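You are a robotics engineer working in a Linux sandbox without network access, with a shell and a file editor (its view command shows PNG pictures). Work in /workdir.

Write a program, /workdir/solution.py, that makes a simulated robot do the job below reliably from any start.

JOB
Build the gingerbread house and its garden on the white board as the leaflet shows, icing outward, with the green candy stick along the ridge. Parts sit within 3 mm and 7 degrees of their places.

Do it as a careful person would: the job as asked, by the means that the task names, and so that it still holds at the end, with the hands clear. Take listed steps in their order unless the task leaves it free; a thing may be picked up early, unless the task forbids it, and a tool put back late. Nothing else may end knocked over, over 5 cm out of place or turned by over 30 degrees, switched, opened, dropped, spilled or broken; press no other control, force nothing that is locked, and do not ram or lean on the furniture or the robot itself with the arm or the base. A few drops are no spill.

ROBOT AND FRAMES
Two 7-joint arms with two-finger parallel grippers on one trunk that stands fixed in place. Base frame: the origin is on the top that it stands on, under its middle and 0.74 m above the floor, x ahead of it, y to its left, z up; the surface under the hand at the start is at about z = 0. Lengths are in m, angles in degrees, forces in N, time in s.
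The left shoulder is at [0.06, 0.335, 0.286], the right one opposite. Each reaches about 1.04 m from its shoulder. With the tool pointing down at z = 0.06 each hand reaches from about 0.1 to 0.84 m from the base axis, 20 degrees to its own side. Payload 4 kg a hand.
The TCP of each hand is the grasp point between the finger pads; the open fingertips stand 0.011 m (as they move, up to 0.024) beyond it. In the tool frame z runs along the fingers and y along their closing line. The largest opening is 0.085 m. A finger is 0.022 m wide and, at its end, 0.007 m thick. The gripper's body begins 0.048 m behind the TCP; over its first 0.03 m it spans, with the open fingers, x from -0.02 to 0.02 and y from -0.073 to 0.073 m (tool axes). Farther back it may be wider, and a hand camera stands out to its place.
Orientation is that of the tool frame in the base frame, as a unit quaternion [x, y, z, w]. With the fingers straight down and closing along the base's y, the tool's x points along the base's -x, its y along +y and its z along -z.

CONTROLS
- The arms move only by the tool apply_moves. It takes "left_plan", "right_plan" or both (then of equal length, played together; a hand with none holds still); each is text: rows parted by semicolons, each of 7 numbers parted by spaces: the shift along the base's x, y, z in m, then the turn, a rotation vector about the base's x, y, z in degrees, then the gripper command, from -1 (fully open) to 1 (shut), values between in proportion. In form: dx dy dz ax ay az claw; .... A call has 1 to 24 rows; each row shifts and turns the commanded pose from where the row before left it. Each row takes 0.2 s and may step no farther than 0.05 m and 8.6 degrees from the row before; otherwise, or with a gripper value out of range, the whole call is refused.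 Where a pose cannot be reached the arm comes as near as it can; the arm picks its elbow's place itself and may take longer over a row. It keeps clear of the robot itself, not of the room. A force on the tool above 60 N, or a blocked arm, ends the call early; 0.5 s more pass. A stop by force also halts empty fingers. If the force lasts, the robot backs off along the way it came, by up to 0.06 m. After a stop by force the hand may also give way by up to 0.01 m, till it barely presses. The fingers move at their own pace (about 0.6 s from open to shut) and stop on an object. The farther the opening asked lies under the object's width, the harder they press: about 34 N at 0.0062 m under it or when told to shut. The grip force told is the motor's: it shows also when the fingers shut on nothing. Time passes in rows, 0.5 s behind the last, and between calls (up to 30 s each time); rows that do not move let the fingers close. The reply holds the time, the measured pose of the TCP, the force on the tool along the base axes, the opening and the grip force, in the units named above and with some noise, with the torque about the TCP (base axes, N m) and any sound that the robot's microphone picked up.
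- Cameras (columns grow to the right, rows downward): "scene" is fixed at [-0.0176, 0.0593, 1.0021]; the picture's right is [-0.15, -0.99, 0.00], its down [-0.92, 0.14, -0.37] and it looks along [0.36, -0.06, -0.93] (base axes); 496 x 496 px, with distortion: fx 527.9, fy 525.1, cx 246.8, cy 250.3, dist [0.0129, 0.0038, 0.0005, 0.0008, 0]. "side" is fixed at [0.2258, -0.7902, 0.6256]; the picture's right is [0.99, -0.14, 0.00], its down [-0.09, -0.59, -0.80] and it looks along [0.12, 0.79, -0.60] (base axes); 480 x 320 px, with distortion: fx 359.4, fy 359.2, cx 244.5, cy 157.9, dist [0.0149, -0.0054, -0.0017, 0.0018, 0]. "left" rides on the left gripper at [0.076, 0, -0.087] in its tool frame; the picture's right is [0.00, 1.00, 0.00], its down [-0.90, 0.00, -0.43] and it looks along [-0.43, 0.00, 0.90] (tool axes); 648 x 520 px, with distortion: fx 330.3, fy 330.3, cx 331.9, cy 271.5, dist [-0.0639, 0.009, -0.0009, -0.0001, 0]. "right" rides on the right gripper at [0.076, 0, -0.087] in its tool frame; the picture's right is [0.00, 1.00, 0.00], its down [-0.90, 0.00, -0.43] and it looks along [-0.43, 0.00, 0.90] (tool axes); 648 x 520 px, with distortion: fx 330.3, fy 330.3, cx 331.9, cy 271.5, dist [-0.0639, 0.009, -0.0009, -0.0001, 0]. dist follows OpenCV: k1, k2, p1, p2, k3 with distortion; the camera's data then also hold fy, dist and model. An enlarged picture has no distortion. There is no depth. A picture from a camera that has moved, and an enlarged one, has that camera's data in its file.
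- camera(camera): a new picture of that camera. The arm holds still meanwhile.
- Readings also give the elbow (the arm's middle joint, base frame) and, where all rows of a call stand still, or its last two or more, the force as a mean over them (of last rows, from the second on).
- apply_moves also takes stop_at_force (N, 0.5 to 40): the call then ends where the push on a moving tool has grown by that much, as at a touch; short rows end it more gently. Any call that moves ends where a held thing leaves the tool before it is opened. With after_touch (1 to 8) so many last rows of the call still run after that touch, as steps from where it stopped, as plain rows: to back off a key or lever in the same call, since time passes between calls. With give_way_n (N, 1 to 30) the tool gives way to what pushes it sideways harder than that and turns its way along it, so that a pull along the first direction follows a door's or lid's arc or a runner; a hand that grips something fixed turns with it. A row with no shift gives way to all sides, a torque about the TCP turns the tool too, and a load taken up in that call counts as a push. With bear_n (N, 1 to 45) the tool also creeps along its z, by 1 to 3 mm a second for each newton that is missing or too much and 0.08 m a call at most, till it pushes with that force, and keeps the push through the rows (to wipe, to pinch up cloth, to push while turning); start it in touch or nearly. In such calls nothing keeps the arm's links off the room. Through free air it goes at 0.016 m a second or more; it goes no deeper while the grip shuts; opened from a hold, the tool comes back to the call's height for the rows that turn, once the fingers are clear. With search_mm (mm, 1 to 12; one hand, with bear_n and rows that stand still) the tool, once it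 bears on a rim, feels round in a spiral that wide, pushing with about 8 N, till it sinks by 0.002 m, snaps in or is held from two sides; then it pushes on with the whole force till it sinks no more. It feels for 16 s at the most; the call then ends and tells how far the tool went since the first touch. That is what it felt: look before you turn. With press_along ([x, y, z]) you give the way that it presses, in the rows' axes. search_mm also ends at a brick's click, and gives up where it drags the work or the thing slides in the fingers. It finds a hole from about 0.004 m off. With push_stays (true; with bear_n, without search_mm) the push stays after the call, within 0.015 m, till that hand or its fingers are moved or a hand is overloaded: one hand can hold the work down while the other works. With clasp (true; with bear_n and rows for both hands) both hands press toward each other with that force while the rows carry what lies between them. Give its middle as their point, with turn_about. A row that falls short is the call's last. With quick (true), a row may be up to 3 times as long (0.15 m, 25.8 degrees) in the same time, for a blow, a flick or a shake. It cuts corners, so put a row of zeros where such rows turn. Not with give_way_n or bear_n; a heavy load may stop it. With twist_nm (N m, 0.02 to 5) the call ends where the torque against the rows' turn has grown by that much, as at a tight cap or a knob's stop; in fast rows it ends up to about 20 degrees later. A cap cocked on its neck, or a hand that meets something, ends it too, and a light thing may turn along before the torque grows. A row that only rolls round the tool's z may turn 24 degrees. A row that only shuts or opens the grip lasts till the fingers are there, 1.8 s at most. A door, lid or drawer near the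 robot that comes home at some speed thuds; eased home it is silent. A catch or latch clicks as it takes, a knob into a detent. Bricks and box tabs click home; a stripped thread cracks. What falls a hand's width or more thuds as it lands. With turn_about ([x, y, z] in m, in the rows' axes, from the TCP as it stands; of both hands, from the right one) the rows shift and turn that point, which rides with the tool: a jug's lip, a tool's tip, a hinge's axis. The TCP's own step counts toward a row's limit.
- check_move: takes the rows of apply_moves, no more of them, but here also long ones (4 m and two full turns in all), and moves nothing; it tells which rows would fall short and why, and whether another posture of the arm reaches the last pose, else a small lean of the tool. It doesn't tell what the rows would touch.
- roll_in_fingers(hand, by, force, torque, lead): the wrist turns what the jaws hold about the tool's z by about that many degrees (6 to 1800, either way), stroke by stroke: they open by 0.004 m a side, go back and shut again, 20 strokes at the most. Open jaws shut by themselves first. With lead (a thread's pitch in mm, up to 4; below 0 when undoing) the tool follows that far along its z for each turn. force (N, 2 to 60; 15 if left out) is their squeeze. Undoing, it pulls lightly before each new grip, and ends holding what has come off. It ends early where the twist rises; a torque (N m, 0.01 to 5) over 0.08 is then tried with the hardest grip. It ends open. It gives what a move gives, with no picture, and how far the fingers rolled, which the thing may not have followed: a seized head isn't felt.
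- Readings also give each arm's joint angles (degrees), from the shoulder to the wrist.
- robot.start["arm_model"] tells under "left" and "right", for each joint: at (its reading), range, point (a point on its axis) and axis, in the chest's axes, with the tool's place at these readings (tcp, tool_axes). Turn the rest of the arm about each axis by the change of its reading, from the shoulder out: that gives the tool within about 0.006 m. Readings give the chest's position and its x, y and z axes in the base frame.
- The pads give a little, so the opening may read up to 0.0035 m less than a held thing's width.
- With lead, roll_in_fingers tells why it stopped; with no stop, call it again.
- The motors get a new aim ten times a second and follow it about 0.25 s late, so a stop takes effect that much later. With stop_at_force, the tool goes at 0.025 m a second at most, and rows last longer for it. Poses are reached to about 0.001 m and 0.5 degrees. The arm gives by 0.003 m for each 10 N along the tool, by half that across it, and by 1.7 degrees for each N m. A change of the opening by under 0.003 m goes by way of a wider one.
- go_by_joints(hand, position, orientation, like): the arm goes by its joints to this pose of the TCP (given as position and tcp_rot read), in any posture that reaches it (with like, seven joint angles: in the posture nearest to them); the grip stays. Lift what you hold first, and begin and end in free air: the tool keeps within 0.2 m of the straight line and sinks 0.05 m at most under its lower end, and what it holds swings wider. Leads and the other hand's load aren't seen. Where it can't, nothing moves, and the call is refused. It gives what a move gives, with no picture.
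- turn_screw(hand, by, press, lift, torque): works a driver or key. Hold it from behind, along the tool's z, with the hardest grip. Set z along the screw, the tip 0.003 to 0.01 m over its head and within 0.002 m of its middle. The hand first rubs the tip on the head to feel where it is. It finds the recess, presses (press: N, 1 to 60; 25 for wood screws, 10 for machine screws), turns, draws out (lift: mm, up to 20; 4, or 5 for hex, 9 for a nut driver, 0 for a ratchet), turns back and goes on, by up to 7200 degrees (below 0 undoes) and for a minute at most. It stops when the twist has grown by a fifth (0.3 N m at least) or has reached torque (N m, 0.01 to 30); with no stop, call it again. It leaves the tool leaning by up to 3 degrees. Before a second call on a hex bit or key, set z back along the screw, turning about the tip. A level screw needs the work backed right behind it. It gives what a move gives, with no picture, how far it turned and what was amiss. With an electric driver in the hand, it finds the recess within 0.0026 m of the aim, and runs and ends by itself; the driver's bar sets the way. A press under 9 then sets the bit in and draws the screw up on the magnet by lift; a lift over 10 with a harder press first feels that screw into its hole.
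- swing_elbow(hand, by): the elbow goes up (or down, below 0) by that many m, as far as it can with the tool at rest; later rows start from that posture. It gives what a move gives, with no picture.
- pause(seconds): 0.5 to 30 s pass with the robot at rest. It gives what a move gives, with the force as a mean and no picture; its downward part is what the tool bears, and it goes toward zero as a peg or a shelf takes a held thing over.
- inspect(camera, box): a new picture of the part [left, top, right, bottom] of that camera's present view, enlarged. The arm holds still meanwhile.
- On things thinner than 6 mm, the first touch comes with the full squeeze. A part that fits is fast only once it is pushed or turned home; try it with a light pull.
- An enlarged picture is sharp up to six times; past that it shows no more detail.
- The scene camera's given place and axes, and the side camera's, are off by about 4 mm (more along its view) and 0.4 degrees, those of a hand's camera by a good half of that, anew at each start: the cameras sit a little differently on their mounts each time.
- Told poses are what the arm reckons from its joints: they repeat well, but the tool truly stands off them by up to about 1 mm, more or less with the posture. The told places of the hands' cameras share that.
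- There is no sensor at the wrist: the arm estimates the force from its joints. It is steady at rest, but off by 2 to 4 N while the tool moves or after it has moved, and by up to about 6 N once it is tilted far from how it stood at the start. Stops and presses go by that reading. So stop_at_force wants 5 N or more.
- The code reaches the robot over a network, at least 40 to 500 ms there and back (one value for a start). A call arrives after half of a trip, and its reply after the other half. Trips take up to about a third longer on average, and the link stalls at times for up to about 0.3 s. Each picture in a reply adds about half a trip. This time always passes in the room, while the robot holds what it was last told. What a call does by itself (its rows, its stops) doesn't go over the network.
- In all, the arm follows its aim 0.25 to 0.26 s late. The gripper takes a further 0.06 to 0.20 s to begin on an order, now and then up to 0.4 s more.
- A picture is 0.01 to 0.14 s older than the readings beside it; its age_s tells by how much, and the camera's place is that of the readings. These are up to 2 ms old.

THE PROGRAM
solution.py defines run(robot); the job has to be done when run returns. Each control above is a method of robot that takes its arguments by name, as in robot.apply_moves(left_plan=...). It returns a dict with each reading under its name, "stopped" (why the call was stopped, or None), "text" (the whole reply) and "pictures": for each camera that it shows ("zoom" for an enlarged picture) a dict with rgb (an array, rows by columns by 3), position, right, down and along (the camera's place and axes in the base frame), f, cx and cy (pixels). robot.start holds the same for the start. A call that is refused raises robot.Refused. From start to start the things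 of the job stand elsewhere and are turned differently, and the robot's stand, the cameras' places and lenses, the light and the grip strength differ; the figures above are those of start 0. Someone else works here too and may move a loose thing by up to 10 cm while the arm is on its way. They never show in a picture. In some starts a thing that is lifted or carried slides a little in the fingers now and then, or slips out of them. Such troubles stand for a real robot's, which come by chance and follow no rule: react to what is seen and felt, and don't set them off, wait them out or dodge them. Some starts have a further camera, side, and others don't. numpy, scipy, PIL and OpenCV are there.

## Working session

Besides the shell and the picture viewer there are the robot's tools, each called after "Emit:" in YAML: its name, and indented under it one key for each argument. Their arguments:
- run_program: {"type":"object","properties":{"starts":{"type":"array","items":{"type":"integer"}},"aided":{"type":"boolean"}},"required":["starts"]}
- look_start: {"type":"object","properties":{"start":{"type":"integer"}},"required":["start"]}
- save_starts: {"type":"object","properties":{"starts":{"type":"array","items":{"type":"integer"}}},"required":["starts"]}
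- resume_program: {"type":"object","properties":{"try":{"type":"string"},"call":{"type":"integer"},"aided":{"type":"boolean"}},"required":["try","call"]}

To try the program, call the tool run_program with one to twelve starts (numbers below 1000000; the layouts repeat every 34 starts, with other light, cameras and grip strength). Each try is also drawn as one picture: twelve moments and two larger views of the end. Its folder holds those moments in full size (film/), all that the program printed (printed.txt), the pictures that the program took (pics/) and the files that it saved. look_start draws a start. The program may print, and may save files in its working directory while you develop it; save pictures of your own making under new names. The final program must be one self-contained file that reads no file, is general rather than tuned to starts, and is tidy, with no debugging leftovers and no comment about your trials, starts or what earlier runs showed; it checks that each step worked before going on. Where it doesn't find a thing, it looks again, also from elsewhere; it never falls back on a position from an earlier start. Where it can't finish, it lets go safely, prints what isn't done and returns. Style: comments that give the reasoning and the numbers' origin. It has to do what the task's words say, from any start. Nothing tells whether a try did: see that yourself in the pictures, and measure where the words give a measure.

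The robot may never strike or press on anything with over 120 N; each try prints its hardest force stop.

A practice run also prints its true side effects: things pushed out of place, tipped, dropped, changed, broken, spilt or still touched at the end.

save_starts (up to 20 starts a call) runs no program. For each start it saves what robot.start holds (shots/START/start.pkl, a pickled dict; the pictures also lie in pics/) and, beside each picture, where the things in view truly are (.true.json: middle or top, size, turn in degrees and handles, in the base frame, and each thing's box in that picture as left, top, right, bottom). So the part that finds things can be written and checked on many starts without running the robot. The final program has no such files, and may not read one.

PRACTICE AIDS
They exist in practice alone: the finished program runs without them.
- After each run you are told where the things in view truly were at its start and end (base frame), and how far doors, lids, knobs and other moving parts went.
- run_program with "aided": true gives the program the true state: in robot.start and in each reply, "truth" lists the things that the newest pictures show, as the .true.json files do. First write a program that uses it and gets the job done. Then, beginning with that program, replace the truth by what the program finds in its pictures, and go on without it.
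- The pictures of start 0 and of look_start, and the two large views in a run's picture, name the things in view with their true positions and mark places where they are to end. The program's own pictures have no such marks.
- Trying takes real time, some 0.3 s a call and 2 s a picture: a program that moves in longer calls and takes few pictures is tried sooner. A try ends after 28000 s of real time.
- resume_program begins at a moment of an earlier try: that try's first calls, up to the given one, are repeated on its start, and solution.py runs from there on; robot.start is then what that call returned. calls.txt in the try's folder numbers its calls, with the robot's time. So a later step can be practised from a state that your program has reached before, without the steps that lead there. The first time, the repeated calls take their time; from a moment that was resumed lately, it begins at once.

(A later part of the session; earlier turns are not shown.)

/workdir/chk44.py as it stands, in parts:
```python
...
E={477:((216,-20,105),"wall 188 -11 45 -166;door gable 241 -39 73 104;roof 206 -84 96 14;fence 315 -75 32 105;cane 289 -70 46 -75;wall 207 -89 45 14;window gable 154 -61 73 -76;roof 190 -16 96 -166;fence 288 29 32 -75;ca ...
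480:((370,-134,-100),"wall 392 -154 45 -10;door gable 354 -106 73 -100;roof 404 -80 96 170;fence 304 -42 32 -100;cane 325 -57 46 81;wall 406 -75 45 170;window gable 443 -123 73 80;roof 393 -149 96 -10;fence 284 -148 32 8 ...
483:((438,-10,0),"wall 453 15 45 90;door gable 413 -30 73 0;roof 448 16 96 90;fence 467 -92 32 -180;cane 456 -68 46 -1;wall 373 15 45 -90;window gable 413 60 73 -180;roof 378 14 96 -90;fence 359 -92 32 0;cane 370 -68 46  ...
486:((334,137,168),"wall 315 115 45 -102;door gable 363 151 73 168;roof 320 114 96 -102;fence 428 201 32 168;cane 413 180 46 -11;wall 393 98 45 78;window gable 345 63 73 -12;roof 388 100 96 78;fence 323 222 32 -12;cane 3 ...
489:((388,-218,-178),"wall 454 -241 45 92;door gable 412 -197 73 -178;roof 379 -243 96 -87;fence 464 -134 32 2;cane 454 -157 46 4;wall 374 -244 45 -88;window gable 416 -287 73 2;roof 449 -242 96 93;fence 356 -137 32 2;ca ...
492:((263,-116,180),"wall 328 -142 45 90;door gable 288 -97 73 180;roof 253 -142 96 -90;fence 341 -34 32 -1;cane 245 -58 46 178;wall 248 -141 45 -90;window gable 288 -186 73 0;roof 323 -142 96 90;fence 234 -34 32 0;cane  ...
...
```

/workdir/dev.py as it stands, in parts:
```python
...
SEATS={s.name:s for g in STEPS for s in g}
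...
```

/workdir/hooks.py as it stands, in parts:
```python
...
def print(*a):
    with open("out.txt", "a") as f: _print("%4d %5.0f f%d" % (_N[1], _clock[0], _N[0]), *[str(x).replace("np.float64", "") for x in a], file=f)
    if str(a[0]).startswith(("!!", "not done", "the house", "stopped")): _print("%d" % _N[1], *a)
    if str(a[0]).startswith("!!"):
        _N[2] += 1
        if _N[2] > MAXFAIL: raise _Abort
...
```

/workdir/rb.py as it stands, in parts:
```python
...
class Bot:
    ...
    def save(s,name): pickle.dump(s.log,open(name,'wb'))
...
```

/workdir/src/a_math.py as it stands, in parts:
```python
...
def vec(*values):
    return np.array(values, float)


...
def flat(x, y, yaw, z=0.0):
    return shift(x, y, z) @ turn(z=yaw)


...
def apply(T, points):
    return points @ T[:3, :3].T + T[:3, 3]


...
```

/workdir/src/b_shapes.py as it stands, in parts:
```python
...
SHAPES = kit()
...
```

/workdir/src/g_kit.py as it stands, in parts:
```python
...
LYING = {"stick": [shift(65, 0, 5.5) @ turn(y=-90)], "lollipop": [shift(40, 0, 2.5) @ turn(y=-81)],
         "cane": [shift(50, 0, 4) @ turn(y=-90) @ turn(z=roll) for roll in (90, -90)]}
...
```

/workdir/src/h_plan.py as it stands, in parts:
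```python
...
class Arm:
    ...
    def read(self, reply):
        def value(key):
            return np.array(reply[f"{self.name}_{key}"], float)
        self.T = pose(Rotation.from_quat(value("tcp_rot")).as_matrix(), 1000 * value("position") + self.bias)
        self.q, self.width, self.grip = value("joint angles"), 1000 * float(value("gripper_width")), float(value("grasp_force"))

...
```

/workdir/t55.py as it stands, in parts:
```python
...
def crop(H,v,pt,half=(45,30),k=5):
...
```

View /workdir/runs/044_start483/film.png

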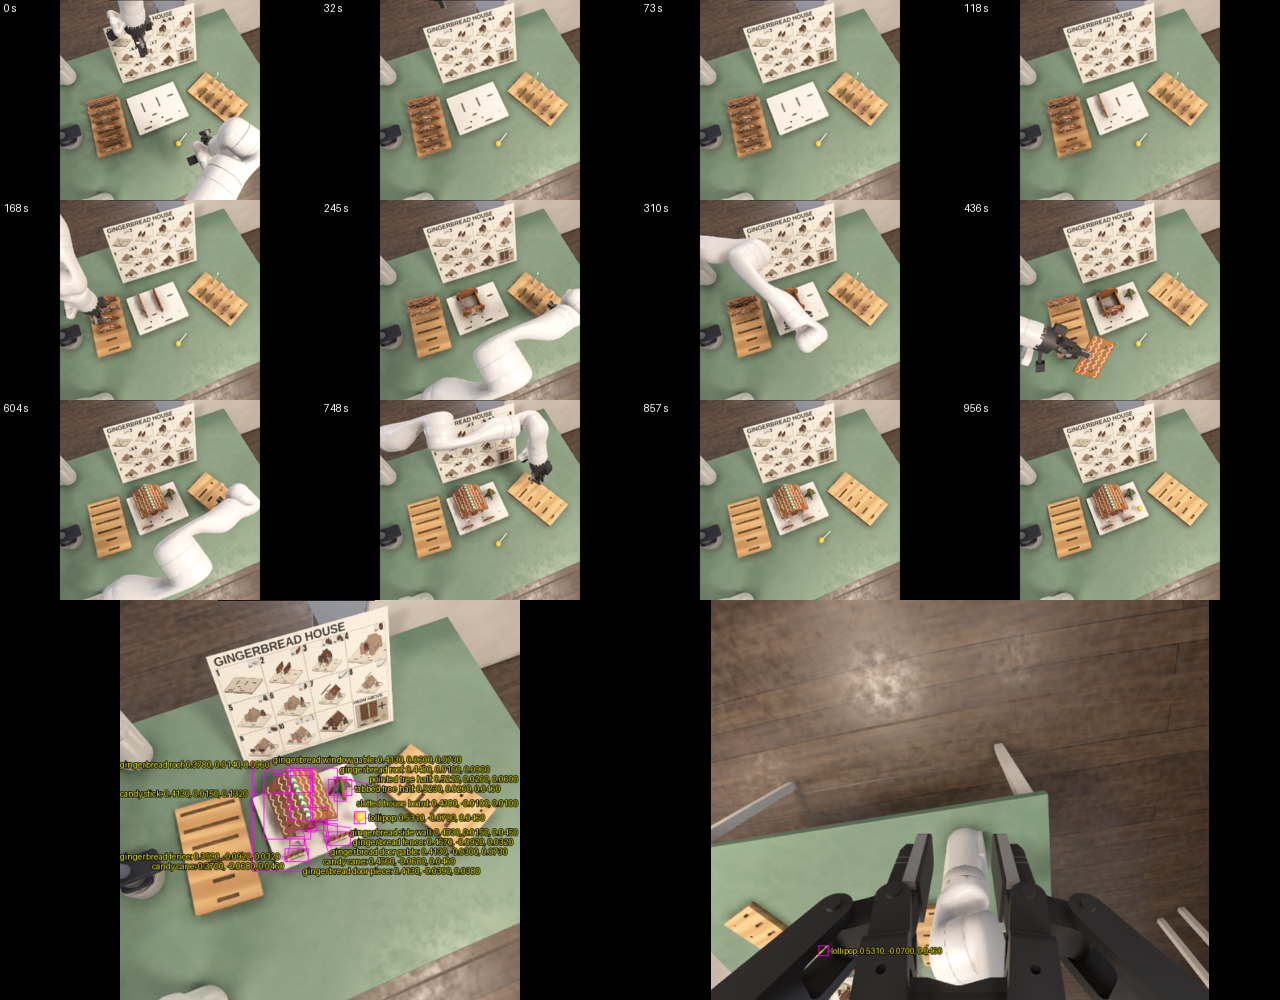

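```bash
cd /workdir && cat > chk44b.py <<'P'
import io,contextlib
with contextlib.redirect_stdout(io.StringIO()): exec(open('chk44.py').read())
from scipy.optimize import least_squares
for s,(b,txt) in E.items():
    B=flat(*b,20); items=[]
    for it in txt.split(';'):
        w=it.split(); kind=' '.join(w[:-4]); p=vec(*map(float,w[-4:-1]))
        seat=min((q for q in SEATS.values() if q.kind==kind),key=lambda q:np.linalg.norm(apply(B@q.poses[0],SHAPES[kind].middle)-p))
        items.append((seat,apply(seat.poses[0],SHAPES[kind].middle),p))
    def res(x):
        T=flat(*x,20); return np.r_[np.concatenate([(apply(T,m)-p)[:2] for q,m,p in items if q.kind not in LYING]),(x[:2]-b[:2])*1.5]
    x=least_squares(res,b,bounds=(np.array(b)-.5,np.array(b)+.5)).x; T=flat(*x,20)
    err={q.name:apply(inv(T),p)-m for q,m,p in items}
    print(s,x.round(1),'plates max',round(max(np.linalg.norm(err[q.name]) for q,_,_ in items if q.kind not in LYING),1),'|',' '.join(f"{q.name}: {err[q.name].round(1)} {np.linalg.norm(err[q.name]):.1f}" for q,_,_ in items if q.kind in LYING))
P
python chk44b.py; python - <<'P'
from PIL import Image
ims=[]
for s in (477,480,483,486,489,492,495,498,501,504,507,509):
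    import glob
    f=sorted(glob.glob(f'/workdir/runs/044_start{s}/pics/*.png'))
    print(s,len(f),[x.split('/')[-1] for x in f[-3:]])
P
```

```text
477 [215.7 -19.6 104.5] plates max 1.3 | left cane: [-1.1 -0.3  0.7] 1.3 right cane: [ 1.5 -0.5  0.7] 1.8 lollipop: [ 0.6 -0.1  1.3] 1.5 candy stick: [ 0.  -0.2  0.5] 0.6
480 [ 369.8 -134.4 -100.4] plates max 1.3 | left cane: [-2.  -0.1  0.7] 2.1 right cane: [ 1.5 -0.6  0.7] 1.7 lollipop: [-0.1  0.4  1.3] 1.4 candy stick: [0.6 0.2 0.5] 0.8
483 [437.9  -9.7   0.3] plates max 1.1 | right cane: [ 1.8 -0.3  0.7] 1.9 left cane: [-2.2  0.1  0.7] 2.3 lollipop: [-2.2 -0.7  1.3] 2.7 candy stick: [ 0.2 -0.1  0.5] 0.5
486 [334.4 136.5 168.2] plates max 0.9 | left cane: [-2.  -0.6  0.7] 2.2 right cane: [ 1.7 -0.1  0.7] 1.8 lollipop: [ 1.9 -0.9  1.3] 2.5 candy stick: [-0.2 -0.1  0.5] 0.6
489 [ 387.9 -218.1 -178.1] plates max 1.2 | left cane: [-2.  -1.   0.7] 2.3 right cane: [2.1 0.2 0.7] 2.2 lollipop: [0.1 0.7 1.3] 1.5 candy stick: [-0.3 -0.3  0.5] 0.6
492 [ 262.9 -116.5  180. ] plates max 1.0 | right cane: [ 1.9 -0.5  0.7] 2.1 left cane: [-2.1  0.6  0.7] 2.3 lollipop: [-1.1  1.5  1.3] 2.3 candy stick: [-0.1  0.5  0.5] 0.7
495 [ 371. -112.  -77.] plates max 1.1 | left cane: [-1.8 -0.2  0.7] 2.0 right cane: [ 1.3 -0.4  0.7] 1.5 lollipop: [-2.2 -0.5  1.3] 2.6 candy stick: [-0.1 -0.7  0.5] 0.9
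498 [ 304.5  -75.  -171.9] plates max 1.1 | left cane: [-2.5 -1.   0.7] 2.7 right cane: [ 1.4 -1.   0.7] 1.8 lollipop: [0.  0.  1.3] 1.3 candy stick: [ 0.7 -0.3  0.5] 0.9
501 [210.5 -37.    1.3] plates max 1.6 | left cane: [-1.9 -1.4  0.7] 2.5 right cane: [ 2.1 -0.4  0.7] 2.3 lollipop: [ 0.1 -0.2  1.3] 1.3 candy stick: [-1.  -1.3  0.5] 1.7
504 [ 293.1 -102.5  -93.5] plates max 1.7 | left cane: [-2.1 -0.3  0.7] 2.2 right cane: [ 2.1 -0.1  0.7] 2.2 lollipop: [-1.7 -0.5  0.3] 1.8 candy stick: [-0.1  0.5  0.5] 0.7
507 [218.9  63.4 -10.8] plates max 1.4 | left cane: [-1.2 -0.   0.7] 1.4 right cane: [2.3 0.  0.7] 2.4 lollipop: [-0.4  2.3  1.3] 2.7 candy stick: [-0.1  0.3  0.5] 0.6
509 [289.9  -2.5 177.5] plates max 1.1 | left cane: [-1.6 -0.5  0.7] 1.8 right cane: [2.5 0.3 0.7] 2.6 lollipop: [ 0.7 -0.4  1.3] 1.5 candy stick: [-0.2  0.4  0.5] 0.7
477 85 ['493_left.png', '501_right.png', '508_left.png']
480 86 ['509_left.png', '517_right.png', '521_right.png']
483 108 ['582_right.png', '589_left.png', '592_left.png']
486 80 ['447_left.png', '452_left.png', '455_left.png']
489 101 ['525_right.png', '528_right.png', '532_right.png']
492 85 ['490_right.png', '493_right.png', '497_right.png']
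495 84 ['471_right.png', '474_right.png', '477_right.png']
498 88 ['486_right.png', '489_right.png', '493_right.png']
501 94 ['512_right.png', '517_right.png', '520_right.png']
504 106 ['605_left.png', '609_left.png', '612_left.png']
507 87 ['481_right.png', '486_right.png', '489_right.png']
509 82 ['456_left.png', '460_left.png', '463_left.png']
```

```bash
cd /workdir && python - <<'P'
from PIL import Image, ImageDraw
import glob
S=(477,480,483,486,489,492,495,498,501,504,507,509)
W,H=430,345
M=Image.new('RGB',(4*W,3*H))
for k,s in enumerate(S):
    f=sorted(glob.glob(f'/workdir/runs/044_start{s}/pics/*.png'))[-1]
    im=Image.open(f).convert('RGB').crop((130,60,530,380)).resize((W,H)); ImageDraw.Draw(im).text((4,4),str(s),fill=(255,255,0))
    M.paste(im,((k%4)*W,(k//4)*H))
M.save('end44.png')
P
cmp solution.py runs/044_start509/solution.py && echo same; grep -c '' solution.py; grep -n 'open(\|pickle\|imread\|"truth"\|#D' solution.py; cat runs/044_start*/printed.txt | sort | uniq -c
```

```text
same
2681
      2 door: go_by_joints was refused: it found no way there; nothing moved
      2 door: it has slid in the fingers
      1 left roof: it has slid in the fingers
      1 left roof: no free way for the left arm
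      1 left wall: it has slid in the fingers
      1 lollipop: it slipped out of the fingers
      3 right roof: it has slid in the fingers
      2 tabbed tree half: it didn't go in
      2 tabbed tree half: it has slid in the fingers
     12 the house and its garden are built
```

View /workdir/end44.png

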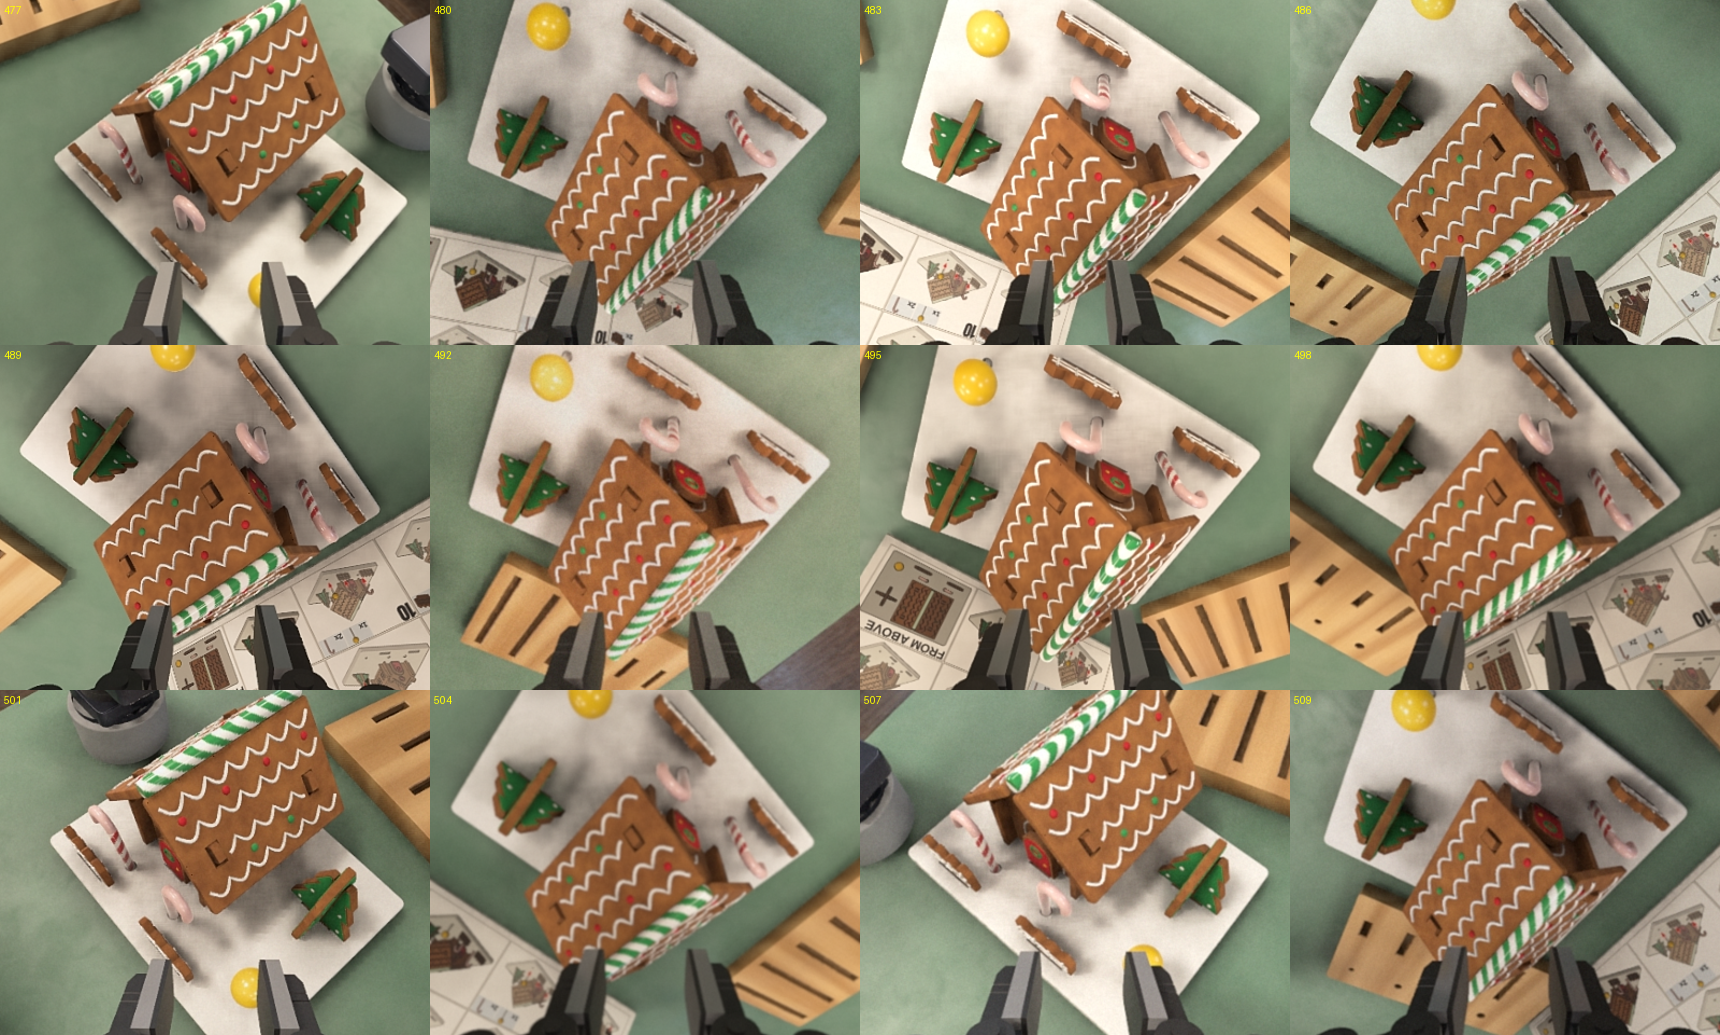

